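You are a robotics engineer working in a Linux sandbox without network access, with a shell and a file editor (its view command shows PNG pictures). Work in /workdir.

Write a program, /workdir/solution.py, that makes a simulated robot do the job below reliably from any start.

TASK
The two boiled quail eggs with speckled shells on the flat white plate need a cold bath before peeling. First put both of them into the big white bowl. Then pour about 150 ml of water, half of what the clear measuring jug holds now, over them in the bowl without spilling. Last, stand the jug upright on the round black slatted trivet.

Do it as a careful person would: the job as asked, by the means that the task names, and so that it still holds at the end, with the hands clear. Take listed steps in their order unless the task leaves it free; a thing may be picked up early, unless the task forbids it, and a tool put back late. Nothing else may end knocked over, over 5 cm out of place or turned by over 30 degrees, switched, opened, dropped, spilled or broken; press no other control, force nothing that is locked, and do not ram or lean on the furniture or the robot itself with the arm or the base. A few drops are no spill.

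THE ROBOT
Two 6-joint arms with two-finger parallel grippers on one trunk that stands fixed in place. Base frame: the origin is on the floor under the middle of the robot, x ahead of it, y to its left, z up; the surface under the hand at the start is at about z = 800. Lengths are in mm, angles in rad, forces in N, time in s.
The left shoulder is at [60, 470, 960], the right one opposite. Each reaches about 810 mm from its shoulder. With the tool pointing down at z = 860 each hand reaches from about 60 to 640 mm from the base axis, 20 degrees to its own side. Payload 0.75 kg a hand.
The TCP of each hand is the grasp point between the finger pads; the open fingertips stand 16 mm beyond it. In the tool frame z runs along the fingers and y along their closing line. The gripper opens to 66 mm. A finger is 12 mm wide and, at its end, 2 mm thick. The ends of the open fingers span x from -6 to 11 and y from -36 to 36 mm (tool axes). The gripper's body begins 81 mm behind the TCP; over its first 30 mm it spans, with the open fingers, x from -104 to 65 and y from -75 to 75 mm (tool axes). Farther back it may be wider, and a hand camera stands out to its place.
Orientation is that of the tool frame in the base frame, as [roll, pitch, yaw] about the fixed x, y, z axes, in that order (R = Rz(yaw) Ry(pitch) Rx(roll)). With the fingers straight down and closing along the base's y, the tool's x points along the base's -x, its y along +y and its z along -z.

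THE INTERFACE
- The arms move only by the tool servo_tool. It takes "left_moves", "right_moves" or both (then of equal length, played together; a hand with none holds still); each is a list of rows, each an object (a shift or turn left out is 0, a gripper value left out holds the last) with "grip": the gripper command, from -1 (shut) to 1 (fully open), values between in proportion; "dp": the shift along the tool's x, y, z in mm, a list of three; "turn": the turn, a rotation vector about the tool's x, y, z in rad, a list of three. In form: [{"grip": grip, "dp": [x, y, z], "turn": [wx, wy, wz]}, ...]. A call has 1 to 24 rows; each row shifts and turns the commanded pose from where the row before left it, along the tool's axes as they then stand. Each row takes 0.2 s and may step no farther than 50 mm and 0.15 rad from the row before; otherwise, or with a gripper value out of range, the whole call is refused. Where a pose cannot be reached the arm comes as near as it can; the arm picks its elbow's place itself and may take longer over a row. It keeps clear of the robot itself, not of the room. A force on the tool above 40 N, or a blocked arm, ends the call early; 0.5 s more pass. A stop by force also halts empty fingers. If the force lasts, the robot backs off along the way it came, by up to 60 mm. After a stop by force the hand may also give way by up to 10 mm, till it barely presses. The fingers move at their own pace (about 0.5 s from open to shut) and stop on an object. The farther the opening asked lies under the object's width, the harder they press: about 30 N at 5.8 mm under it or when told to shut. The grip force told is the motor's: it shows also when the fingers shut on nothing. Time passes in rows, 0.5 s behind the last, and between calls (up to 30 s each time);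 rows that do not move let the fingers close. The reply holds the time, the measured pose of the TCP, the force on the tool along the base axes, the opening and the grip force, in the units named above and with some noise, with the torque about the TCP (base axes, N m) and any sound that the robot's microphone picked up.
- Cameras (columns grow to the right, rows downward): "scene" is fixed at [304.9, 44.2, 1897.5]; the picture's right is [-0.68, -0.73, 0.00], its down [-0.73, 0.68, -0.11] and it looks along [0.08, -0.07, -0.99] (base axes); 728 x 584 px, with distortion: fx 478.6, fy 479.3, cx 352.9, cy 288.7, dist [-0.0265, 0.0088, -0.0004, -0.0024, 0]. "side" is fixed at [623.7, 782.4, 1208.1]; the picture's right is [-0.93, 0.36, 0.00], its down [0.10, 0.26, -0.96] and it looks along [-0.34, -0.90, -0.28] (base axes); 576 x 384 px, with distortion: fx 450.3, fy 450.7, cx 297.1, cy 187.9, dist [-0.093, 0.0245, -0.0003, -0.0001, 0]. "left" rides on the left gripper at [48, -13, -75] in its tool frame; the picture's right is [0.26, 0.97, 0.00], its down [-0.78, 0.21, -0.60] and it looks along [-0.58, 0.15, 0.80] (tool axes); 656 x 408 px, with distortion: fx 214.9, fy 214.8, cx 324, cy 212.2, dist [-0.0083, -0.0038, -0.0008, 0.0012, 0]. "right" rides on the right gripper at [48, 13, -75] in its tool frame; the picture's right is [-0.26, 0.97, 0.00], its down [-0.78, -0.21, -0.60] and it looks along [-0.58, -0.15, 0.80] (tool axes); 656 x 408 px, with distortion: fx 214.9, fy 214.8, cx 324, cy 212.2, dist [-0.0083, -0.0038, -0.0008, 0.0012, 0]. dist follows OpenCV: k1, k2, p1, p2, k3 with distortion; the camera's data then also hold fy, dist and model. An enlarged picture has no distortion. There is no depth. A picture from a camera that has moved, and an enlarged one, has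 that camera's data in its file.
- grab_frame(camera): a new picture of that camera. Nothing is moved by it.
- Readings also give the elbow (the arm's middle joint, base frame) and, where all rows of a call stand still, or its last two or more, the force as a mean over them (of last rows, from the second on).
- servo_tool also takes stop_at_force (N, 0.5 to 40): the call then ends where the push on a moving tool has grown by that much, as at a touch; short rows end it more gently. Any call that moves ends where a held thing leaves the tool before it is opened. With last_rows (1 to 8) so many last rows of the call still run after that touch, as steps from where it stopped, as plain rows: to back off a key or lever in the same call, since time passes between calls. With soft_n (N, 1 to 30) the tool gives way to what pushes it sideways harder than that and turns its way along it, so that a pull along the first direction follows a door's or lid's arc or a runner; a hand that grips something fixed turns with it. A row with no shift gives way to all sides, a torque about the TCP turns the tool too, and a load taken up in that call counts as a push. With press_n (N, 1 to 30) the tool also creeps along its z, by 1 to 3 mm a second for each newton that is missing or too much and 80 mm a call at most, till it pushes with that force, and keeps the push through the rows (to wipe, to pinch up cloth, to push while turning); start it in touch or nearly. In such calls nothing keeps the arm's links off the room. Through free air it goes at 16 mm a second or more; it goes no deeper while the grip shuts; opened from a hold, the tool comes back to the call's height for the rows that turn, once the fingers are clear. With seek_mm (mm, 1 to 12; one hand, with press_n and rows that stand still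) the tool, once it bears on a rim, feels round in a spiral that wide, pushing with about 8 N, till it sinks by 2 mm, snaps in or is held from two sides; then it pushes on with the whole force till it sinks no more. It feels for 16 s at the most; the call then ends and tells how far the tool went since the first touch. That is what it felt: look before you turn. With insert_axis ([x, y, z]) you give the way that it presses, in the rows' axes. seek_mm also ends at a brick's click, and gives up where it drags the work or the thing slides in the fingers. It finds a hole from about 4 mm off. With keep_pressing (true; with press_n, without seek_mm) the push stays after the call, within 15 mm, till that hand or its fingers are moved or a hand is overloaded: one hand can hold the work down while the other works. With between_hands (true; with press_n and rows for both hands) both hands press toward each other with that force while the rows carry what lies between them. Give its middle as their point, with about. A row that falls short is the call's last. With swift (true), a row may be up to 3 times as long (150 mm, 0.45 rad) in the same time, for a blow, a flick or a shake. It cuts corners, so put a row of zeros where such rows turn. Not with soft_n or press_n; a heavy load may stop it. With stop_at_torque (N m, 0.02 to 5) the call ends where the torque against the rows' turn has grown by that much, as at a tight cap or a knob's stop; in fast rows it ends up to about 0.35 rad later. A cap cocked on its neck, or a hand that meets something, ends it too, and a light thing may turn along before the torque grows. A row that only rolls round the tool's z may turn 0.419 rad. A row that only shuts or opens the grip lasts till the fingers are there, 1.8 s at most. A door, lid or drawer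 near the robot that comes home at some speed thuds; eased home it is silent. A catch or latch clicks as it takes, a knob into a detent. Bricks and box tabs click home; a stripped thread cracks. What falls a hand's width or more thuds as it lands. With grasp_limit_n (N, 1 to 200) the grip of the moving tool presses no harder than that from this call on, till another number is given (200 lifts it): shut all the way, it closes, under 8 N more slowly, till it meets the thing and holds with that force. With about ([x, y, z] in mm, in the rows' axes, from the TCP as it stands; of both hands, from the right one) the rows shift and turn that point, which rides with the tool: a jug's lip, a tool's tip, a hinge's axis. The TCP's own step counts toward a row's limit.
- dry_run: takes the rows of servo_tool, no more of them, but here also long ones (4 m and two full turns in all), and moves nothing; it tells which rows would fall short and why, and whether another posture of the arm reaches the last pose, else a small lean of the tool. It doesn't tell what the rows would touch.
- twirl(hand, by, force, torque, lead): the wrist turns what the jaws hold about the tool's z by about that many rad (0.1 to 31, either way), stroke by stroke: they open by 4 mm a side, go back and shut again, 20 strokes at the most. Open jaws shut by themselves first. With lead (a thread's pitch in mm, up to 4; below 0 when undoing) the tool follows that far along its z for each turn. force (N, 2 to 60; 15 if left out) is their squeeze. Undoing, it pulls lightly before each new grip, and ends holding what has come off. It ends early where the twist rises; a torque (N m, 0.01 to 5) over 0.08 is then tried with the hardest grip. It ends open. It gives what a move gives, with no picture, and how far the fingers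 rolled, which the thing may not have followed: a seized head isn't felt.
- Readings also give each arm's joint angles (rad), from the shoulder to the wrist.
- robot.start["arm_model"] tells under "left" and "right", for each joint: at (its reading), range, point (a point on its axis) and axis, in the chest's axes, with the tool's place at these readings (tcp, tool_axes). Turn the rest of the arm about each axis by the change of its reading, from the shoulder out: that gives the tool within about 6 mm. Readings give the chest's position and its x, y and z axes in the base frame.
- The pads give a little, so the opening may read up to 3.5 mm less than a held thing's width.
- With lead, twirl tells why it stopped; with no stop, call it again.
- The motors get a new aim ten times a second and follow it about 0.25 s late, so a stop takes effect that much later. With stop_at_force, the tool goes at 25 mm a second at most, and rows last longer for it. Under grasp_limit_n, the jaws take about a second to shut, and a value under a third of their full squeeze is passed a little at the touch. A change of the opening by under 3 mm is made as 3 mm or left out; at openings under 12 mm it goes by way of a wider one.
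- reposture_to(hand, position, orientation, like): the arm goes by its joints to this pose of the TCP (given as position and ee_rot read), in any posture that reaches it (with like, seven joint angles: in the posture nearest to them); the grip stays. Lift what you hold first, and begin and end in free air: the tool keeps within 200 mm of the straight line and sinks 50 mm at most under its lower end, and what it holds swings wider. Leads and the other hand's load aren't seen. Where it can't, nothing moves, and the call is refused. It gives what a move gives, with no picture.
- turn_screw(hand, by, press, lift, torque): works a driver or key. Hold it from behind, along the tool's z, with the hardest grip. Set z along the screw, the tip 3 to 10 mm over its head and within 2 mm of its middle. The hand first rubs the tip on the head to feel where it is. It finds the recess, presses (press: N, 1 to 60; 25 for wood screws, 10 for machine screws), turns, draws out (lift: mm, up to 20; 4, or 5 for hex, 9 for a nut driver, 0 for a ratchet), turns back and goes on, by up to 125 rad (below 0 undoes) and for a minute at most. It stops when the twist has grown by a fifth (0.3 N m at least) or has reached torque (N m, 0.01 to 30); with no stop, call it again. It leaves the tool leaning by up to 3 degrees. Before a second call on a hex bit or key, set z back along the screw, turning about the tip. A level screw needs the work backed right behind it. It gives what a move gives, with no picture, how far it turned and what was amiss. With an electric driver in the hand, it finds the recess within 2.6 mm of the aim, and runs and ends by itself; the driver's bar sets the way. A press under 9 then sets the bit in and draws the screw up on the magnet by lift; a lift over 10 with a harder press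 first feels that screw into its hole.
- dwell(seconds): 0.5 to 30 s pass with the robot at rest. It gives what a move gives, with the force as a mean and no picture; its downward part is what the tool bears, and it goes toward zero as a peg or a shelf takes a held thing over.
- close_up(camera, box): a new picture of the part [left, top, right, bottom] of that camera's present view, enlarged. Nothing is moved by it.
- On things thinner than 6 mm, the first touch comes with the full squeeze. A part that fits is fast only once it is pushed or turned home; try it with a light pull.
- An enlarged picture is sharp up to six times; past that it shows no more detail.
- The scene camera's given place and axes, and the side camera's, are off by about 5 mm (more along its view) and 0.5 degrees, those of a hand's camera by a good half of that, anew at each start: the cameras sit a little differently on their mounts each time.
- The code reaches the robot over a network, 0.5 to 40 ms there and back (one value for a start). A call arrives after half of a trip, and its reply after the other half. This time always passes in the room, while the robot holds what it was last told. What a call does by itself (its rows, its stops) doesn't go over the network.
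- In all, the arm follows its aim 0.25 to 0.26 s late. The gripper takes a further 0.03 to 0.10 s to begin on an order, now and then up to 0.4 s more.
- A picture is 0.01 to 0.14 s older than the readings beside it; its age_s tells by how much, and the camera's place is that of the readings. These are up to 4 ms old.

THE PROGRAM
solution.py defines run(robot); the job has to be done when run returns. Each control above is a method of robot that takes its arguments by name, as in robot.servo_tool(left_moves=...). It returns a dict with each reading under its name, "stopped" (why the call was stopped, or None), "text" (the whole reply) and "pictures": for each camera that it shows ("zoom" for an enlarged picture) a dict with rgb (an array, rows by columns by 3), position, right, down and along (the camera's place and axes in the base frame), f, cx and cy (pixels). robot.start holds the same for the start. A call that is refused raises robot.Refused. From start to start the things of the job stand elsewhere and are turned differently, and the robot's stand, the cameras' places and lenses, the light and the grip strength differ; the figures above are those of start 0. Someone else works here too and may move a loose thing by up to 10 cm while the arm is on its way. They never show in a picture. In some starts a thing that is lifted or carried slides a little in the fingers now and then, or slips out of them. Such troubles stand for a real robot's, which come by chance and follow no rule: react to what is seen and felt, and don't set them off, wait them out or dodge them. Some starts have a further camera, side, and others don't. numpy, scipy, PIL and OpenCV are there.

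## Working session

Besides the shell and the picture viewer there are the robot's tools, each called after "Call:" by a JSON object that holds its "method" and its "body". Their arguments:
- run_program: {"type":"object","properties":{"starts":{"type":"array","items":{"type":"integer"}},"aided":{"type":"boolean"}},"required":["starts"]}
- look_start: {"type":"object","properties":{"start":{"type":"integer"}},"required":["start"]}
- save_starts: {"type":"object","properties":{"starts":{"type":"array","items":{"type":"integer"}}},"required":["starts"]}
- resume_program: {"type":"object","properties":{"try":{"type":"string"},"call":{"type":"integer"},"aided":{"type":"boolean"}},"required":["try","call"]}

Start 0 reads:
time: 0.0
left_position: [269.6, 107.7, 1131.4]
left_ee_rot: [3.133, -0.007, 3.14]
left_force: [-0.8, 0.3, -1.1]
left_wrist_torque: [-0.01, 0.0, -0.03]
left_grip_width: 65.9
left_gripper_force: 0.0
left_joint angles: [1.045, 0.269, 0.0, 0.97, 0.002, 1.915, 1.045]
left_elbow: [128.9, 350.9, 1233.1]
right_position: [272.0, -100.5, 1106.2]
right_ee_rot: [-3.133, -0.007, 3.142]
right_force: [-0.2, 0.7, -0.1]
right_wrist_torque: [-0.05, 0.02, -0.01]
right_grip_width: 65.9
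right_gripper_force: 0.1
right_joint angles: [1.049, 0.269, 0.0, 1.058, 0.002, 1.827, 1.049]
right_elbow: [127.9, -350.8, 1233.2]
chest position: [-0.1, 0.2, 960.0]
chest axes: [[1.0, 0.0, 0.0], [0.0, 1.0, 0.0], [0.0, 0.0, 1.0]]
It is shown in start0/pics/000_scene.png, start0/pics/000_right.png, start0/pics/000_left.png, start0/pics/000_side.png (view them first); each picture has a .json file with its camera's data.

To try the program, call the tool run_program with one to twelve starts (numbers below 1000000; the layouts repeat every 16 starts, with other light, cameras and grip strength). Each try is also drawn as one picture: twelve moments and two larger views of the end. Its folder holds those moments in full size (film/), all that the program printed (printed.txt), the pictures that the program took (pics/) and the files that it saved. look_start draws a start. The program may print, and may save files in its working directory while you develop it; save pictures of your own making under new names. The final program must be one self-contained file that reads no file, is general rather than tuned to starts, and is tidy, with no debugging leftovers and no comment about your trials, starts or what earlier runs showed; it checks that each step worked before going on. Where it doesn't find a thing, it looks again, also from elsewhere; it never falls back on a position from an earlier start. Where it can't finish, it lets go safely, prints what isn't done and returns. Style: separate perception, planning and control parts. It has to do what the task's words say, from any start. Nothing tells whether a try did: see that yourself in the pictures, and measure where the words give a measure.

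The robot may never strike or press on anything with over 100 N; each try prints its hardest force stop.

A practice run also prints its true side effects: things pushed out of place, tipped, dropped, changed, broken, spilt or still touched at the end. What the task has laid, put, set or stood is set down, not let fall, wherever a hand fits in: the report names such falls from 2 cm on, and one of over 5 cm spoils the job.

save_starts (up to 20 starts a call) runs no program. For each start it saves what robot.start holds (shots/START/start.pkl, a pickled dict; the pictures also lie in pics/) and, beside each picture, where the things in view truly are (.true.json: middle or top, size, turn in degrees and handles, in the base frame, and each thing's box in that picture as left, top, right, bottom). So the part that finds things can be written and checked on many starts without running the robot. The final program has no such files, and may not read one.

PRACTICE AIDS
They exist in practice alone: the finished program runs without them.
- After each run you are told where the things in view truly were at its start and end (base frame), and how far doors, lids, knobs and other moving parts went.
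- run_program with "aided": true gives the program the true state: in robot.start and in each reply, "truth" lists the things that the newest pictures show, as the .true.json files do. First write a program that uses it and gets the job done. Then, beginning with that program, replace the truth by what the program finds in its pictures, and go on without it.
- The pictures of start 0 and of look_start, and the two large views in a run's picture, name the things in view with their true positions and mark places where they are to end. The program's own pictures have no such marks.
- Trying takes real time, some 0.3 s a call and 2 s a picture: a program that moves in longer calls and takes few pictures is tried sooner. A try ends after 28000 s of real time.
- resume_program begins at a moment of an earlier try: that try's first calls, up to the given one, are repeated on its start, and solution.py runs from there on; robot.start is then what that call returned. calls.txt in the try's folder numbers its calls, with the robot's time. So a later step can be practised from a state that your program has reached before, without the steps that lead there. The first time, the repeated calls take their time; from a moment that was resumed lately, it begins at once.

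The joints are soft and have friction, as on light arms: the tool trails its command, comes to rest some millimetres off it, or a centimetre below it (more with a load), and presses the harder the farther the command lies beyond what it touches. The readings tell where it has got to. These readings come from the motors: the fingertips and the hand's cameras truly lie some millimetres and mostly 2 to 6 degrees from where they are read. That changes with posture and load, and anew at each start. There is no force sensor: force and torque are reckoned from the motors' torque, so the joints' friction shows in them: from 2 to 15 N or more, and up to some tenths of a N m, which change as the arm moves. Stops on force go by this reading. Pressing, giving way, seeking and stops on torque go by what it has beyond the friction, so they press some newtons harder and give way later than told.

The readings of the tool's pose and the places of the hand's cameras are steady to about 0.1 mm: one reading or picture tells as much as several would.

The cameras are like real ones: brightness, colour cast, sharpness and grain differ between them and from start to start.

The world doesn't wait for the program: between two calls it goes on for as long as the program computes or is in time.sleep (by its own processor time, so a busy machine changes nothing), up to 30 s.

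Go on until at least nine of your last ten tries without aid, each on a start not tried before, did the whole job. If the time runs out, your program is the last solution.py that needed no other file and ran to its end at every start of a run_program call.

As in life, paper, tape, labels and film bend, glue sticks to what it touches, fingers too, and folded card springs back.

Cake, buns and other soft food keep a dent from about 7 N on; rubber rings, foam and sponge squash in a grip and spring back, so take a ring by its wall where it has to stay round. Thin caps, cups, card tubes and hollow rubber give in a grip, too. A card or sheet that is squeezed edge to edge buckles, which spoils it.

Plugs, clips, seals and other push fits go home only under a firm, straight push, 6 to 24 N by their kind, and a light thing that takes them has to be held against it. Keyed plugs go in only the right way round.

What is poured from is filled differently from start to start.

```bash
cd /workdir; ls -laR . | head -50; cat start0/pics/*.json; nproc; free -g; python3 -c "import cv2, scipy, numpy, sys; print(cv2.__version__, scipy.__version__, numpy.__version__, sys.version)"; pip list 2>/dev/null
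```

```text
.:
total 16
drwxr-xr-x  4 agent agent 4096 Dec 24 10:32 .
drwxr-xr-x 22 root  root  4096 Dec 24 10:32 ..
drwxr-xr-x  2 agent agent 4096 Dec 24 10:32 pics
drwxr-xr-x  3 agent agent 4096 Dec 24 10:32 start0

./pics:
total 8
drwxr-xr-x 2 agent agent 4096 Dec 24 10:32 .
drwxr-xr-x 4 agent agent 4096 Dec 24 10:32 ..

./start0:
total 12
drwxr-xr-x 3 agent agent 4096 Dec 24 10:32 .
drwxr-xr-x 4 agent agent 4096 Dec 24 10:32 ..
drwxr-xr-x 2 agent agent 4096 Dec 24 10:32 pics

./start0/pics:
total 1668
drwxr-xr-x 2 agent agent   4096 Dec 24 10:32 .
drwxr-xr-x 3 agent agent   4096 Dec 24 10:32 ..
-rw-r--r-- 1 agent agent    274 Jan  1  1970 000_left.json
-rw-r--r-- 1 agent agent 407463 Jan  1  1970 000_left.png
-rw-r--r-- 1 agent agent    278 Jan  1  1970 000_right.json
-rw-r--r-- 1 agent agent 418387 Jan  1  1970 000_right.png
-rw-r--r-- 1 agent agent    273 Jan  1  1970 000_scene.json
-rw-r--r-- 1 agent agent 566696 Jan  1  1970 000_scene.png
-rw-r--r-- 1 agent agent    275 Jan  1  1970 000_side.json
-rw-r--r-- 1 agent agent 280686 Jan  1  1970 000_side.png
{"position": [221.6, 95.8, 1205.8], "right": [-0.2544, 0.9671, 0.0101], "down": [0.7795, 0.1989, 0.5941], "along": [0.5724, 0.159, -0.8043], "f": 214.9, "cx": 324.0, "cy": 212.2, "fy": 214.8, "dist": [-0.0083, -0.0038, -0.0008, 0.0012, 0], "model": "radial", "age_s": 0.029}{"position": [224.9, -86.3, 1182.4], "right": [0.2564, 0.9665, -0.0102], "down": [0.7789, -0.2004, 0.5943], "along": [0.5723, -0.1603, -0.8042], "f": 214.9, "cx": 324.0, "cy": 212.2, "fy": 214.8, "dist": [-0.0083, -0.0038, -0.0008, 0.0012, 0], "model": "radial", "age_s": 0.026}{"position": [304.9, 44.2, 1897.5], "right": [-0.6809, -0.7324, 0.0], "down": [-0.728, 0.6769, -0.1085], "along": [0.0794, -0.0739, -0.9941], "f": 478.6, "cx": 352.9, "cy":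 288.7, "fy": 479.3, "dist": [-0.0265, 0.0088, -0.0004, -0.0024, 0], "model": "radial", "age_s": 0.1}{"position": [623.7, 782.4, 1208.1], "right": [-0.9335, 0.3585, 0.0], "down": [0.0988, 0.2573, -0.9613], "along": [-0.3446, -0.8973, -0.2757], "f": 450.3, "cx": 297.1, "cy": 187.9, "fy": 450.7, "dist": [-0.093, 0.0245, -0.0003, -0.0001, 0], "model": "radial", "age_s": 0.088}2
               total        used        free      shared  buff/cache   available
Mem:               3           0           3           0           0           3
Swap:              0           0           0
4.12.0 1.16.1 2.3.5 3.13.15 (main, Aug  5 2026, 12:25:43) [GCC 15.3.0]
```

View /workdir/start0/pics/000_scene.png

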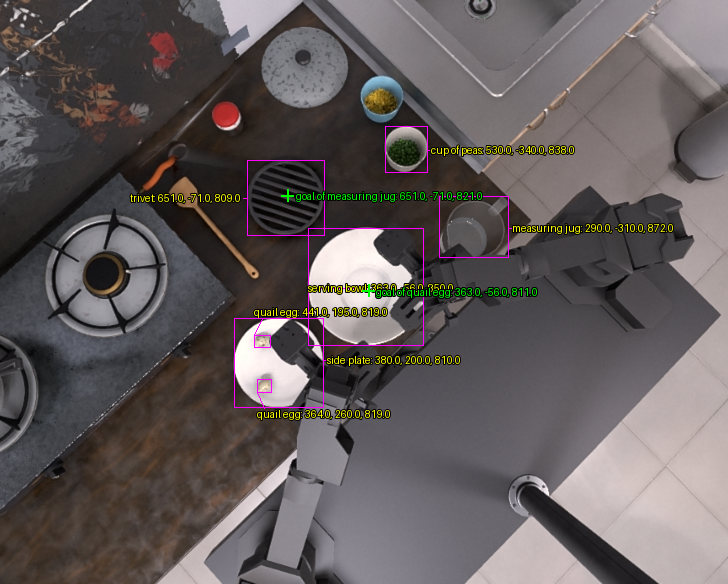

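View /workdir/start0/pics/000_side.png

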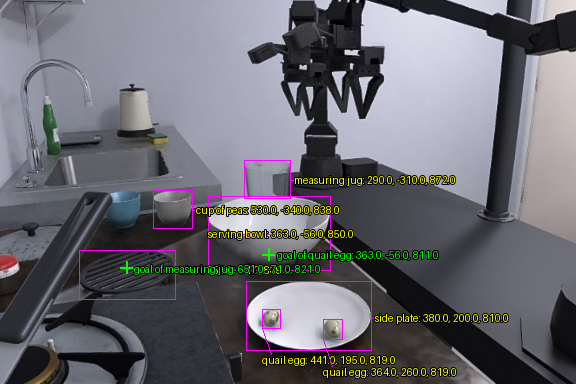

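View /workdir/start0/pics/000_left.png

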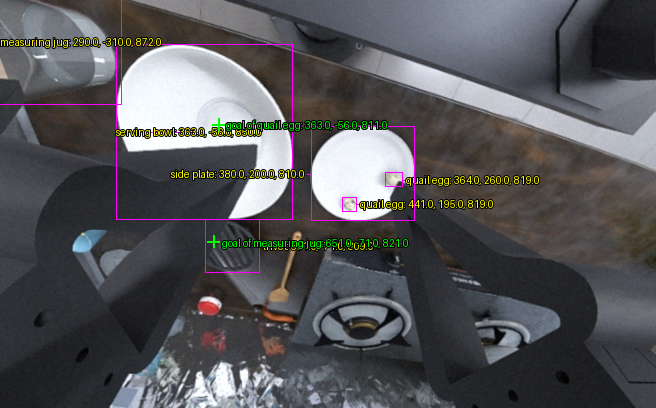

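View /workdir/start0/pics/000_right.png

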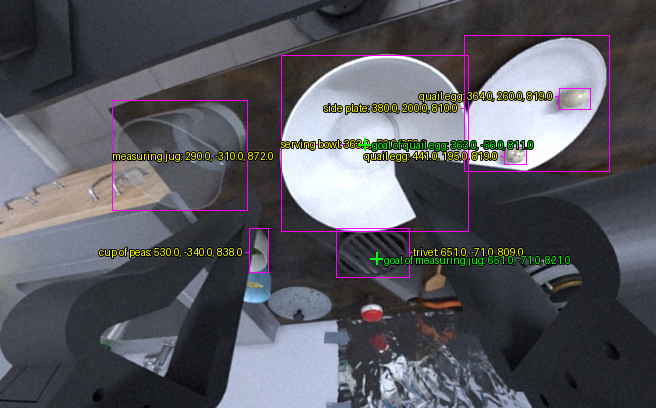

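Call:
{"method": "save_starts", "body": {"starts": [0,1,2,3,4,5,6,7,8,9,10,11,12,13,14,15]}}

```text
shots/0: start.pkl, pics/000_scene.true.json, pics/000_right.true.json, pics/000_left.true.json, pics/000_side.true.json
shots/1: start.pkl, pics/000_scene.true.json, pics/000_right.true.json, pics/000_left.true.json, pics/000_side.true.json
shots/2: start.pkl, pics/000_scene.true.json, pics/000_right.true.json, pics/000_left.true.json, pics/000_side.true.json
shots/3: start.pkl, pics/000_scene.true.json, pics/000_right.true.json, pics/000_left.true.json, pics/000_side.true.json
shots/4: start.pkl, pics/000_scene.true.json, pics/000_right.true.json, pics/000_left.true.json, pics/000_side.true.json
shots/5: start.pkl, pics/000_scene.true.json, pics/000_right.true.json, pics/000_left.true.json, pics/000_side.true.json
shots/6: start.pkl, pics/000_scene.true.json, pics/000_right.true.json, pics/000_left.true.json, pics/000_side.true.json
shots/7: start.pkl, pics/000_scene.true.json, pics/000_right.true.json, pics/000_left.true.json, pics/000_side.true.json
shots/8: start.pkl, pics/000_scene.true.json, pics/000_right.true.json, pics/000_left.true.json, pics/000_side.true.json
shots/9: start.pkl, pics/000_scene.true.json, pics/000_right.true.json, pics/000_left.true.json, pics/000_side.true.json
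shots/10: start.pkl, pics/000_scene.true.json, pics/000_right.true.json, pics/000_left.true.json, pics/000_side.true.json
shots/11: start.pkl, pics/000_scene.true.json, pics/000_right.true.json, pics/000_left.true.json, pics/000_side.true.json
shots/12: start.pkl, pics/000_scene.true.json, pics/000_right.true.json, pics/000_left.true.json, pics/000_side.true.json
shots/13: start.pkl, pics/000_scene.true.json, pics/000_right.true.json, pics/000_left.true.json, pics/000_side.true.json
shots/14: start.pkl, pics/000_scene.true.json, pics/000_right.true.json, pics/000_left.true.json, pics/000_side.true.json
shots/15: start.pkl, pics/000_scene.true.json, pics/000_right.true.json, pics/000_left.true.json, pics/000_side.true.json
```

```bash
cd /workdir; ls -R shots/0; cat shots/0/pics/000_scene.true.json; echo; python3 -c "
import pickle, pprint
s=pickle.load(open('shots/0/start.pkl','rb'))
for k,v in s.items():
    if k=='pictures':
        for c,p in v.items(): print(c,{a:(b if a!='rgb' else b.shape) for a,b in p.items()})
    else: print(k); pprint.pprint(v, width=200)
"
```

```text
shots/0:
pics
start.pkl

shots/0/pics:
000_left.json
000_left.png
000_left.true.json
000_right.json
000_right.png
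000_right.true.json
000_scene.json
000_scene.png
000_scene.true.json
000_side.json
000_side.png
000_side.true.json
{"time_s": 0.0, "things": [{"name": "quail egg", "centre": [441.0, 195.0, 819.0], "size": [34.0, 27.0, 27.0], "yaw": -128.0, "tilt": 1, "foot_top_z": [806.0, 833.0], "box": [254, 335, 270, 347]}, {"name": "serving bowl", "centre": [363.0, -56.0, 850.0], "size": [250.0, 246.0, 100.0], "yaw": 1.0, "tilt": 0, "foot_top_z": [800.0, 900.0], "box": [308, 228, 423, 345]}, {"name": "quail egg", "centre": [364.0, 260.0, 819.0], "size": [34.0, 27.0, 27.0], "yaw": 88.0, "tilt": 1, "foot_top_z": [806.0, 833.0], "box": [257, 379, 271, 392]}, {"name": "measuring jug", "centre": [290.0, -310.0, 872.0], "size": [173.0, 120.0, 145.0], "yaw": -90.0, "tilt": 0, "foot_top_z": [800.0, 945.0], "handles": [[290.0, -390.0, 880.0]], "box": [439, 196, 508, 257]}, {"name": "trivet", "centre": [651.0, -71.0, 809.0], "size": [180.0, 180.0, 18.0], "yaw": -152.0, "tilt": 0, "foot_top_z": [800.0, 818.0], "box": [247, 160, 324, 235]}, {"name": "side plate", "centre": [380.0, 200.0, 810.0], "size": [200.0, 197.0, 20.0], "yaw": -90.0, "tilt": 0, "foot_top_z": [800.0, 820.0], "box": [234, 318, 323, 407]}, {"name": "cup of peas", "centre": [530.0, -340.0, 838.0], "size": [96.0, 94.0, 75.0], "yaw": -90.0, "tilt": 0, "foot_top_z": [800.0, 875.0], "box": [385, 126, 427, 172]}]}
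stopped
None
text
('time: 0.0\n'
 'left_position: [269.6, 107.7, 1131.4]\n'
 'left_ee_rot: [3.133, -0.007, 3.14]\n'
 'left_force: [-0.8, 0.3, -1.1]\n'
 'left_wrist_torque: [-0.01, 0.0, -0.03]\n'
 'left_grip_width: 65.9\n'
 'left_gripper_force: 0.0\n'
 'left_joint angles: [1.045, 0.269, 0.0, 0.97, 0.002, 1.915, 1.045]\n'
 'left_elbow: [128.9, 350.9, 1233.1]\n'
 'right_position: [272.0, -100.5, 1106.2]\n'
 'right_ee_rot: [-3.133, -0.007, 3.142]\n'
 'right_force: [-0.2, 0.7, -0.1]\n'
 'right_wrist_torque: [-0.05, 0.02, -0.01]\n'
 'right_grip_width: 65.9\n'
 'right_gripper_force: 0.1\n'
 'right_joint angles: [1.049, 0.269, 0.0, 1.058, 0.002, 1.827, 1.049]\n'
 'right_elbow: [127.9, -350.8, 1233.2]\n'
 'chest position: [-0.1, 0.2, 960.0]\n'
 'chest axes: [[1.0, 0.0, 0.0], [0.0, 1.0, 0.0], [0.0, 0.0, 1.0]]')
time
0.0
left_position
[269.6, 107.7, 1131.4]
left_ee_rot
[3.133, -0.007, 3.14]
left_force
[-0.8, 0.3, -1.1]
left_wrist_torque
[-0.01, 0.0, -0.03]
left_grip_width
65.9
left_gripper_force
0.0
left_joint angles
[1.045, 0.269, 0.0, 0.97, 0.002, 1.915, 1.045]
left_elbow
[128.9, 350.9, 1233.1]
right_position
[272.0, -100.5, 1106.2]
right_ee_rot
[-3.133, -0.007, 3.142]
right_force
[-0.2, 0.7, -0.1]
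right_wrist_torque
[-0.05, 0.02, -0.01]
right_grip_width
65.9
right_gripper_force
0.1
right_joint angles
[1.049, 0.269, 0.0, 1.058, 0.002, 1.827, 1.049]
right_elbow
[127.9, -350.8, 1233.2]
chest position
[-0.1, 0.2, 960.0]
chest axes
[[1.0, 0.0, 0.0], [0.0, 1.0, 0.0], [0.0, 0.0, 1.0]]
scene {'position': array([ 304.9,   44.2, 1897.5]), 'right': array([-0.6809, -0.7324,  0.    ]), 'down': array([-0.728 ,  0.6769, -0.1085]), 'along': array([ 0.0794, -0.0739, -0.9941]), 'f': 478.6, 'cx': 352.9, 'cy': 288.7, 'fy': 479.3, 'dist': array([-0.0265,  0.0088, -0.0004, -0.0024,  0.    ]), 'model': 'radial', 'age_s': 0.1, 'rgb': (584, 728, 3)}
right {'position': array([ 224.9,  -86.3, 1182.4]), 'right': array([ 0.2564,  0.9665, -0.0102]), 'down': array([ 0.7789, -0.2004,  0.5943]), 'along': array([ 0.5723, -0.1603, -0.8042]), 'f': 214.9, 'cx': 324.0, 'cy': 212.2, 'fy': 214.8, 'dist': array([-0.0083, -0.0038, -0.0008,  0.0012,  0.    ]), 'model': 'radial', 'age_s': 0.026, 'rgb': (408, 656, 3)}
left {'position': array([ 221.6,   95.8, 1205.8]), 'right': array([-0.2544,  0.9671,  0.0101]), 'down': array([0.7795, 0.1989, 0.5941]), 'along': array([ 0.5724,  0.159 , -0.8043]), 'f': 214.9, 'cx': 324.0, 'cy': 212.2, 'fy': 214.8, 'dist': array([-0.0083, -0.0038, -0.0008,  0.0012,  0.    ]), 'model': 'radial', 'age_s': 0.029, 'rgb': (408, 656, 3)}
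side {'position': array([ 623.7,  782.4, 1208.1]), 'right': array([-0.9335,  0.3585,  0.    ]), 'down': array([ 0.0988,  0.2573, -0.9613]), 'along': array([-0.3446, -0.8973, -0.2757]), 'f': 450.3, 'cx': 297.1, 'cy': 187.9, 'fy': 450.7, 'dist': array([-0.093 ,  0.0245, -0.0003, -0.0001,  0.    ]), 'model': 'radial', 'age_s': 0.088, 'rgb': (384, 576, 3)}
arm_model
{'left': {'at': [1.04632, 0.26861, 0.0, 0.97023, 0.00175, 1.9141, 1.04475],
          'axis': [[0.0, 0.0, -1.0], [0.8656, 0.5008, 0.0], [0.0, 0.0, 0.0], [0.8656, 0.5008, 0.0], [-0.4735, 0.8183, -0.3259], [0.8659, 0.5003, -0.0017], [0.0072, -0.009, 0.9999]],
          'point': [[60.0, 470.0, -48.1], [60.0, 470.0, 0.0], [60.0, 470.0, 0.0], [128.6, 351.4, 273.4], [223.3, 187.7, 338.6], [270.7, 105.9, 371.2], [269.9, 106.8, 266.4]],
          'range': [[-3.05433, 3.05433], [-1.81514, 1.22173], [0.0, 0.0], [0.03491, 3.10669], [-3.05433, 3.05433], [-1.8326, 2.19911], [-3.05433, 3.05433]],
          'slides': [False, False, False, False, False, False, False],
          'tcp': [269.3, 107.7, 171.5],
          'tool_axes': [[-1.0, 0.0013, 0.0064], [0.0013, 1.0, 0.0089], [-0.0064, 0.009, -0.9999]]},
 'right': {'at': [1.04912, 0.26913, 0.0, 1.0568, 0.00157, 1.82701, 1.04877],
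           'axis': [[0.0, 0.0, 1.0], [-0.867, 0.4983, 0.0], [0.0, 0.0, 0.0], [-0.867, 0.4983, 0.0], [0.4834, 0.8412, 0.2423], [-0.8672, 0.498, 0.0015], [-0.007, -0.0092, -0.9999]],
           'point': [[60.0, -470.0, -48.0], [60.0, -470.0, 0.0], [60.0, -470.0, 0.0], [128.4, -351.0, 273.4], [225.1, -182.8, 321.8], [273.4, -98.7, 346.1], [272.7, -99.7, 241.3]],
           'range': [[-3.05433, 3.05433], [-1.81514, 1.22173], [0.0, 0.0], [0.03491, 3.10669], [-3.05433, 3.05433], [-1.8326, 2.19911], [-3.05433, 3.05433]],
           'slides': [False, False, False, False, False, False, False],
           'tcp': [272.1, -100.5, 146.3],
           'tool_axes': [[-1.0, 0.0001, 0.0062], [0.0, 1.0, -0.0092], [-0.0062, -0.0092, -0.9999]]}}
```

```bash
cd /workdir; mkdir -p dev; cat > dev/ov.py <<'E'
import pickle, json, sys, numpy as np, cv2
ims=[]
for i in range(16):
    s=pickle.load(open(f'shots/{i}/start.pkl','rb'))
    t=json.load(open(f'shots/{i}/pics/000_scene.true.json'))
    p=s['pictures']['scene']
    print(i, list(s['pictures']), p['rgb'].shape, p['position'], p['along'], p['f'], s['chest position'], s['left_position'], s['right_position'], s['arm_model']['left']['point'][0])
    for th in t['things']:
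        print('    ',th['name'],th['centre'],th['size'],th['yaw'],th.get('handles',''), th['foot_top_z'])
    im=cv2.resize(p['rgb'],(728,584))
    cv2.putText(im,str(i),(10,30),0,1,(255,255,0),2)
    ims.append(im)
for k in range(4):
    a=ims[4*k:4*k+4]
    cv2.imwrite(f'dev/ov{k}.png',np.vstack([np.hstack(a[:2]),np.hstack(a[2:])])[...,::-1])
E
python3 dev/ov.py
```

```text
0 ['scene', 'right', 'left', 'side'] (584, 728, 3) [ 304.9   44.2 1897.5] [ 0.0794 -0.0739 -0.9941] 478.6 [-0.1, 0.2, 960.0] [269.6, 107.7, 1131.4] [272.0, -100.5, 1106.2] [60.0, 470.0, -48.1]
     quail egg [441.0, 195.0, 819.0] [34.0, 27.0, 27.0] -128.0  [806.0, 833.0]
     serving bowl [363.0, -56.0, 850.0] [250.0, 246.0, 100.0] 1.0  [800.0, 900.0]
     quail egg [364.0, 260.0, 819.0] [34.0, 27.0, 27.0] 88.0  [806.0, 833.0]
     measuring jug [290.0, -310.0, 872.0] [173.0, 120.0, 145.0] -90.0 [[290.0, -390.0, 880.0]] [800.0, 945.0]
     trivet [651.0, -71.0, 809.0] [180.0, 180.0, 18.0] -152.0  [800.0, 818.0]
     side plate [380.0, 200.0, 810.0] [200.0, 197.0, 20.0] -90.0  [800.0, 820.0]
     cup of peas [530.0, -340.0, 838.0] [96.0, 94.0, 75.0] -90.0  [800.0, 875.0]
1 ['scene', 'right', 'left', 'side'] (584, 728, 3) [ 662.5   49.2 1916.7] [-0.2727 -0.0837 -0.9585] 633.8 [0.1, 0.1, 959.9] [317.3, 341.3, 1107.7] [300.4, -469.7, 1158.6] [60.0, 470.0, -48.0]
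     quail egg [402.0, 376.0, 819.0] [34.0, 27.0, 27.0] -61.0  [806.0, 833.0]
     serving bowl [370.0, 160.0, 850.0] [250.0, 246.0, 100.0] -90.0  [800.0, 900.0]
     quail egg [340.0, 392.0, 819.0] [34.0, 27.0, 27.0] -142.0  [806.0, 833.0]
     measuring jug [359.0, -106.0, 872.0] [173.0, 120.0, 145.0] 118.0 [[321.0, -35.0, 880.0]] [800.0, 945.0]
     trivet [616.0, 128.0, 809.0] [180.0, 180.0, 18.0] -1.0  [800.0, 818.0]
     side plate [380.0, 400.0, 810.0] [200.0, 197.0, 20.0] -90.0  [800.0, 820.0]Traceback (most recent call last):
  File "/workdir/dev/ov.py", line 9, in <module>
    print('    ',th['name'],th['centre'],th['size'],th['yaw'],th.get('handles',''), th['foot_top_z'])
                                         ~~^^^^^^^^
KeyError: 'size'
```

```bash
cd /workdir; sed -i "s/th\['centre'\],th\['size'\],th\['yaw'\],th.get('handles',''), th\['foot_top_z'\]/th.get('centre',th),th.get('size'),th.get('yaw'),th.get('handles','')/" dev/ov.py; python3 dev/ov.py
```

```text
0 ['scene', 'right', 'left', 'side'] (584, 728, 3) [ 304.9   44.2 1897.5] [ 0.0794 -0.0739 -0.9941] 478.6 [-0.1, 0.2, 960.0] [269.6, 107.7, 1131.4] [272.0, -100.5, 1106.2] [60.0, 470.0, -48.1]
     quail egg [441.0, 195.0, 819.0] [34.0, 27.0, 27.0] -128.0 
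     serving bowl [363.0, -56.0, 850.0] [250.0, 246.0, 100.0] 1.0 
     quail egg [364.0, 260.0, 819.0] [34.0, 27.0, 27.0] 88.0 
     measuring jug [290.0, -310.0, 872.0] [173.0, 120.0, 145.0] -90.0 [[290.0, -390.0, 880.0]]
     trivet [651.0, -71.0, 809.0] [180.0, 180.0, 18.0] -152.0 
     side plate [380.0, 200.0, 810.0] [200.0, 197.0, 20.0] -90.0 
     cup of peas [530.0, -340.0, 838.0] [96.0, 94.0, 75.0] -90.0 
1 ['scene', 'right', 'left', 'side'] (584, 728, 3) [ 662.5   49.2 1916.7] [-0.2727 -0.0837 -0.9585] 633.8 [0.1, 0.1, 959.9] [317.3, 341.3, 1107.7] [300.4, -469.7, 1158.6] [60.0, 470.0, -48.0]
     quail egg [402.0, 376.0, 819.0] [34.0, 27.0, 27.0] -61.0 
     serving bowl [370.0, 160.0, 850.0] [250.0, 246.0, 100.0] -90.0 
     quail egg [340.0, 392.0, 819.0] [34.0, 27.0, 27.0] -142.0 
     measuring jug [359.0, -106.0, 872.0] [173.0, 120.0, 145.0] 118.0 [[321.0, -35.0, 880.0]]
     trivet [616.0, 128.0, 809.0] [180.0, 180.0, 18.0] -1.0 
     side plate [380.0, 400.0, 810.0] [200.0, 197.0, 20.0] -90.0 
     right burner knob [539.0, 532.0, 851.0] None None [[531.0, 532.0, 851.0]]
2 ['scene', 'right', 'left', 'side'] (584, 728, 3) [ 466.1 -421.7 1898.4] [-0.1366  0.3019 -0.9435] 583.9 [-0.0, 0.0, 959.8] [286.8, 49.1, 1104.7] [354.5, -272.5, 1107.1] [60.0, 470.0, -48.1]
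     quail egg [407.0, 80.0, 819.0] [34.0, 27.0, 27.0] 60.0 
     serving bowl [370.0, -140.0, 850.0] [250.0, 246.0, 100.0] -90.0 
     quail egg [343.0, 127.0, 819.0] [34.0, 27.0, 27.0] -122.0 
     measuring jug [338.0, -384.0, 872.0] [173.0, 120.0, 145.0] -104.0 [[318.0, -462.0, 880.0]]
     trivet [638.0, -173.0, 809.0] [180.0, 180.0, 18.0] -49.0 
     side plate [380.0, 100.0, 810.0] [200.0, 197.0, 20.0] -90.0 
     cup of peas [530.0, -440.0, 838.0] [96.0, 94.0, 75.0] -90.0 
     right burner knob [539.0, 232.0, 851.0] None None [[531.0, 232.0, 851.0]]
3 ['scene', 'right', 'left', 'side'] (584, 728, 3) [ 722.2  121.7 2017.9] [-0.2299  0.0422 -0.9723] 552.1 [-0.1, 0.0, 960.0] [319.7, 727.4, 1094.1] [267.6, -111.4, 1106.4] [60.0, 470.0, -48.0]
     quail egg [486.0, 242.0, 819.0] [34.0, 27.0, 27.0] -40.0 
     serving bowl [420.0, 10.0, 850.0] [250.0, 246.0, 100.0] -90.0 
     quail egg [390.0, 213.0, 819.0] [34.0, 27.0, 27.0] 86.0 
     measuring jug [396.0, -295.0, 872.0] [173.0, 120.0, 145.0] 46.0 [[452.0, -237.0, 880.0]]
     trivet [674.0, -79.0, 809.0] [180.0, 180.0, 18.0] 8.0 
     left burner knob [590.0, 750.0, 851.0] None None [[581.0, 750.0, 851.0]]
4 ['scene', 'right', 'left', 'side'] (584, 728, 3) [ 618.8  -24.2 1844.4] [-0.2709 -0.1029 -0.9571] 694.6 [-0.0, 0.1, 959.9] [275.4, 92.4, 1105.4] [304.1, -182.5, 1146.8] [60.0, 470.0, -48.0]
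     quail egg [392.0, 219.0, 819.0] [34.0, 27.0, 27.0] -23.0 
     serving bowl [370.0, -40.0, 850.0] [250.0, 246.0, 100.0] -90.0 
     quail egg [389.0, 155.0, 819.0] [34.0, 27.0, 27.0] -176.0 
     measuring jug [333.0, -348.0, 872.0] [173.0, 120.0, 145.0] -69.0 [[361.0, -423.0, 880.0]]
     trivet [621.0, -143.0, 809.0] [180.0, 180.0, 18.0] 76.0 
     side plate [380.0, 200.0, 810.0] [200.0, 197.0, 20.0] -90.0 
     cup of peas [530.0, -340.0, 838.0] [96.0, 94.0, 75.0] -90.0 
     right burner knob [539.0, 332.0, 851.0] None None [[531.0, 332.0, 851.0]]
5 ['scene', 'right', 'left', 'side'] (584, 728, 3) [  92.2   57.3 1876.1] [ 0.3396  0.0139 -0.9405] 678.9 [-0.1, -0.0, 960.0] [413.0, 408.3, 1107.3] [300.3, -469.8, 1158.3] [60.0, 470.0, -48.0]
     quail egg [428.0, 355.0, 819.0] [34.0, 27.0, 27.0] -76.0 
     serving bowl [370.0, 110.0, 850.0] [250.0, 246.0, 100.0] -90.0 
     quail egg [358.0, 334.0, 819.0] [34.0, 27.0, 27.0] 119.0 
     measuring jug [370.0, -164.0, 872.0] [173.0, 120.0, 145.0] -13.0 [[449.0, -182.0, 880.0]]
     trivet [659.0, 102.0, 809.0] [180.0, 180.0, 18.0] 96.0 
     right burner knob [539.0, 482.0, 851.0] None None [[531.0, 482.0, 851.0]]
     side plate [380.0, 350.0, 810.0] [200.0, 197.0, 20.0] -90.0 
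     burner cap [765.0, 482.0, 908.0] [86.0, 86.0, 12.0] -90.0 
     pan support [772.0, 472.0, 910.0] [254.0, 267.0, 35.0] -54.0 
6 ['scene', 'right', 'left', 'side'] (584, 728, 3) [ 407.6 -278.7 1927.6] [-0.0263  0.1517 -0.9881] 548.1 [0.1, -0.1, 960.0] [397.1, 470.2, 1102.8] [320.1, -269.4, 1107.6] [60.0, 470.0, -48.1]
     quail egg [434.0, 87.0, 819.0] [34.0, 27.0, 27.0] -111.0 
     serving bowl [370.0, -140.0, 850.0] [250.0, 246.0, 100.0] -90.0 
     quail egg [352.0, 136.0, 819.0] [34.0, 27.0, 27.0] -176.0 
     measuring jug [334.0, -424.0, 872.0] [173.0, 120.0, 145.0] -19.0 [[410.0, -449.0, 880.0]]
     trivet [694.0, -186.0, 809.0] [180.0, 180.0, 18.0] -12.0 
     left burner knob [539.0, 600.0, 851.0] None None [[531.0, 600.0, 851.0]]
     skimmer [735.0, 513.0, 1042.0] [357.0, 126.0, 155.0] -121.0 
     right burner knob [539.0, 232.0, 851.0] None None [[531.0, 232.0, 851.0]]
     cup of peas [530.0, -440.0, 838.0] [96.0, 94.0, 75.0] -90.0 
     aluminium pot [765.0, 600.0, 984.0] [250.0, 250.0, 112.0] -90.0 
     gas stove [736.0, 410.0, 855.0] [712.0, 372.0, 110.0] -90.0 
     quail egg [794.0, 577.0, 979.0] [34.0, 27.0, 27.0] -166.0 
     quail egg [776.0, 648.0, 985.0] [34.0, 27.0, 27.0] 58.0 
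     quail egg [785.0, 620.0, 975.0] [34.0, 27.0, 27.0] -61.0 
     pan support [765.0, 587.0, 910.0] [254.0, 267.0, 35.0] -90.0 
     quail egg [803.0, 610.0, 993.0] [34.0, 27.0, 27.0] 118.0 
7 ['scene', 'right', 'left', 'side'] (584, 728, 3) [ 508.3 -329.2 1841.9] [-0.2393  0.236  -0.9418] 575.1 [-0.1, -0.0, 959.9] [272.7, 99.7, 1106.0] [258.0, -131.2, 1105.9] [60.0, 470.0, -48.0]
     quail egg [379.0, 195.0, 819.0] [34.0, 27.0, 27.0] -173.0 
     serving bowl [370.0, -40.0, 850.0] [250.0, 246.0, 100.0] -90.0 
     quail egg [327.0, 177.0, 819.0] [34.0, 27.0, 27.0] -141.0 
     measuring jug [336.0, -295.0, 872.0] [173.0, 120.0, 145.0] 100.0 [[323.0, -215.0, 880.0]]
     trivet [598.0, -108.0, 809.0] [180.0, 180.0, 18.0] -1.0 
     side plate [380.0, 200.0, 810.0] [200.0, 197.0, 20.0] -90.0 
     right burner knob [539.0, 332.0, 851.0] None None [[531.0, 332.0, 851.0]]
     cup of peas [530.0, -340.0, 838.0] [96.0, 94.0, 75.0] -90.0 
8 ['scene', 'right', 'left', 'side'] (584, 728, 3) [ 583.  -406.7 1891.7] [-0.2074  0.2706 -0.9401] 552.4 [-0.0, -0.1, 960.1] [287.3, 44.7, 1105.2] [301.6, -290.4, 1163.3] [60.0, 470.0, -48.1]
     quail egg [422.0, 126.0, 819.0] [34.0, 27.0, 27.0] -101.0 
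     serving bowl [370.0, -140.0, 850.0] [250.0, 246.0, 100.0] -90.0 
     quail egg [372.0, 114.0, 819.0] [34.0, 27.0, 27.0] -139.0 
     measuring jug [337.0, -433.0, 872.0] [173.0, 120.0, 145.0] -20.0 [[412.0, -460.0, 880.0]]
     trivet [692.0, -216.0, 809.0] [180.0, 180.0, 18.0] -4.0 
     side plate [380.0, 100.0, 810.0] [200.0, 197.0, 20.0] -90.0 
     right burner knob [539.0, 232.0, 851.0] None None [[531.0, 232.0, 851.0]]
     cup of peas [530.0, -440.0, 838.0] [96.0, 94.0, 75.0] -90.0 
9 ['scene', 'right', 'left', 'side'] (584, 728, 3) [ 731.9   59.8 1801.2] [-0.3888 -0.0918 -0.9167] 605.7 [-0.0, 0.0, 959.9] [299.1, 189.7, 1106.6] [281.0, -74.1, 1105.5] [60.0, 470.0, -48.0]
     quail egg [325.0, 271.0, 819.0] [34.0, 27.0, 27.0] -81.0 
     serving bowl [370.0, 60.0, 850.0] [250.0, 246.0, 100.0] -90.0 
     quail egg [394.0, 243.0, 819.0] [34.0, 27.0, 27.0] 32.0 
     measuring jug [362.0, -239.0, 872.0] [173.0, 120.0, 145.0] 149.0 [[293.0, -198.0, 880.0]]
     trivet [620.0, 20.0, 809.0] [180.0, 180.0, 18.0] 0.0 
     side plate [380.0, 300.0, 810.0] [200.0, 197.0, 20.0] -90.0 
     cup of peas [530.0, -240.0, 838.0] [96.0, 94.0, 75.0] -90.0 
     right burner knob [539.0, 432.0, 851.0] None None [[531.0, 432.0, 851.0]]
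10 ['scene', 'right', 'left', 'side'] (584, 728, 3) [ 520.8  118.2 1971.2] [-0.1742 -0.2735 -0.946 ] 683.0 [-0.0, -0.1, 960.0] [396.8, 470.1, 1103.6] [359.4, -362.2, 1107.9] [60.0, 470.0, -48.1]
     quail egg [363.0, 50.0, 819.0] [34.0, 27.0, 27.0] -19.0 
     serving bowl [370.0, -140.0, 850.0] [250.0, 246.0, 100.0] -90.0 
     quail egg [381.0, 140.0, 819.0] [34.0, 27.0, 27.0] 51.0 
     measuring jug [370.0, -455.0, 872.0] [173.0, 120.0, 145.0] -91.0 [[368.0, -535.0, 880.0]]
     trivet [694.0, -188.0, 809.0] [180.0, 180.0, 18.0] -65.0 
     left burner knob [539.0, 600.0, 851.0] None None [[531.0, 600.0, 851.0]]
     cup of peas [530.0, -440.0, 838.0] [96.0, 94.0, 75.0] -90.0 
     skimmer [735.0, 513.0, 1042.0] [357.0, 126.0, 155.0] -121.0 
     right burner knob [539.0, 232.0, 851.0] None None [[531.0, 232.0, 851.0]]
     aluminium pot [765.0, 600.0, 984.0] [250.0, 250.0, 112.0] -90.0 
     cup of sweetcorn [655.0, -485.0, 838.0] [96.0, 94.0, 75.0] -90.0 
     gas stove [736.0, 410.0, 855.0] [712.0, 372.0, 110.0] -90.0 
     quail egg [794.0, 577.0, 979.0] [34.0, 27.0, 27.0] -166.0 
     quail egg [776.0, 647.0, 985.0] [34.0, 27.0, 27.0] 58.0 
     quail egg [786.0, 620.0, 975.0] [34.0, 27.0, 27.0] -61.0 
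     pan support [765.0, 587.0, 910.0] [254.0, 267.0, 35.0] -90.0 
11 ['scene', 'right', 'left', 'side'] (584, 728, 3) [ 360.  -242.5 1908.6] [ 0.0068  0.1683 -0.9857] 593.1 [0.0, -0.0, 960.1] [270.3, 104.4, 1105.6] [307.4, -175.9, 1106.9] [60.0, 470.0, -48.1]
     quail egg [426.0, 230.0, 819.0] [34.0, 27.0, 27.0] -99.0 
     serving bowl [381.0, -74.0, 850.0] [250.0, 246.0, 100.0] -7.0 
     quail egg [348.0, 221.0, 819.0] [34.0, 27.0, 27.0] 28.0 
     measuring jug [324.0, -338.0, 872.0] [173.0, 120.0, 145.0] 101.0 [[309.0, -259.0, 880.0]]
     trivet [647.0, -108.0, 809.0] [180.0, 180.0, 18.0] -93.0 
     side plate [380.0, 200.0, 810.0] [200.0, 197.0, 20.0] -90.0 
     cup of peas [530.0, -340.0, 838.0] [96.0, 94.0, 75.0] -90.0 
     right burner knob [539.0, 332.0, 851.0] None None [[531.0, 332.0, 851.0]]
12 ['scene', 'right', 'left', 'side'] (584, 728, 3) [ 354.7  167.  1864.8] [ 0.0228 -0.1509 -0.9883] 749.3 [0.0, -0.0, 960.0] [307.4, 177.0, 1139.0] [288.3, -36.7, 1105.0] [60.0, 470.0, -48.0]
     quail egg [426.0, 300.0, 819.0] [34.0, 27.0, 27.0] -48.0 
     serving bowl [370.0, 60.0, 850.0] [250.0, 246.0, 100.0] -90.0 
     quail egg [359.0, 248.0, 819.0] [34.0, 27.0, 27.0] 81.0 
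     measuring jug [340.0, -177.0, 872.0] [173.0, 120.0, 145.0] 157.0 [[266.0, -146.0, 880.0]]
     trivet [631.0, 22.0, 809.0] [180.0, 180.0, 18.0] 84.0 
     side plate [380.0, 300.0, 810.0] [200.0, 197.0, 20.0] -90.0 
     cup of peas [530.0, -240.0, 838.0] [96.0, 94.0, 75.0] -90.0 
     right burner knob [539.0, 432.0, 851.0] None None [[531.0, 432.0, 851.0]]
13 ['scene', 'right', 'left', 'side'] (584, 728, 3) [ 795.9   68.7 1909.4] [-0.348  -0.0697 -0.9349] 593.8 [-0.1, -0.0, 959.8] [318.0, 316.9, 1107.2] [300.7, -469.6, 1158.4] [60.0, 470.0, -48.0]
     quail egg [434.0, 427.0, 819.0] [34.0, 27.0, 27.0] 1.0 
     serving bowl [370.0, 150.0, 850.0] [250.0, 246.0, 100.0] -178.0 
     quail egg [377.0, 384.0, 819.0] [34.0, 27.0, 27.0] 136.0 
     measuring jug [352.0, -144.0, 872.0] [173.0, 120.0, 145.0] 77.0 [[371.0, -65.0, 880.0]]
     trivet [692.0, 124.0, 809.0] [180.0, 180.0, 18.0] -33.0 
     side plate [380.0, 400.0, 810.0] [200.0, 197.0, 20.0] -90.0 
     right burner knob [539.0, 532.0, 851.0] None None [[531.0, 532.0, 851.0]]
14 ['scene', 'right', 'left', 'side'] (584, 728, 3) [ 472.6 -131.1 1900.5] [-0.1185  0.063  -0.991 ] 509.6 [0.0, 0.0, 960.0] [268.1, 111.9, 1106.3] [271.3, -102.7, 1106.0] [60.0, 470.0, -48.0]
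     quail egg [359.0, 246.0, 819.0] [34.0, 27.0, 27.0] -91.0 
     serving bowl [370.0, -40.0, 850.0] [250.0, 246.0, 100.0] -90.0 
     quail egg [355.0, 197.0, 819.0] [34.0, 27.0, 27.0] 29.0 
     measuring jug [335.0, -298.0, 872.0] [173.0, 120.0, 145.0] -137.0 [[277.0, -353.0, 880.0]]
     trivet [687.0, -101.0, 809.0] [180.0, 180.0, 18.0] -77.0 
     side plate [380.0, 200.0, 810.0] [200.0, 197.0, 20.0] -90.0 
     right burner knob [539.0, 332.0, 851.0] None None [[531.0, 332.0, 851.0]]
     cup of peas [530.0, -340.0, 838.0] [96.0, 94.0, 75.0] -90.0 
15 ['scene', 'right', 'left', 'side'] (584, 728, 3) [ 843.4 -245.6 2134.7] [-0.3624  0.1558 -0.9189] 754.3 [0.2, 0.1, 959.9] [308.1, 175.6, 1141.7] [270.8, -104.3, 1106.2] [60.0, 470.0, -48.1]
     quail egg [415.0, 275.0, 819.0] [34.0, 27.0, 27.0] -144.0 
     serving bowl [370.0, 10.0, 850.0] [250.0, 246.0, 100.0] -90.0 
     quail egg [358.0, 301.0, 819.0] [34.0, 27.0, 27.0] 112.0 
     measuring jug [365.0, -242.0, 872.0] [173.0, 120.0, 145.0] -146.0 [[298.0, -287.0, 880.0]]
     trivet [628.0, -37.0, 809.0] [180.0, 180.0, 18.0] -7.0 
     side plate [380.0, 250.0, 810.0] [200.0, 197.0, 20.0] -90.0 
     cup of peas [530.0, -290.0, 838.0] [96.0, 94.0, 75.0] -90.0 
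     right burner knob [539.0, 382.0, 851.0] None None [[531.0, 382.0, 851.0]]
```

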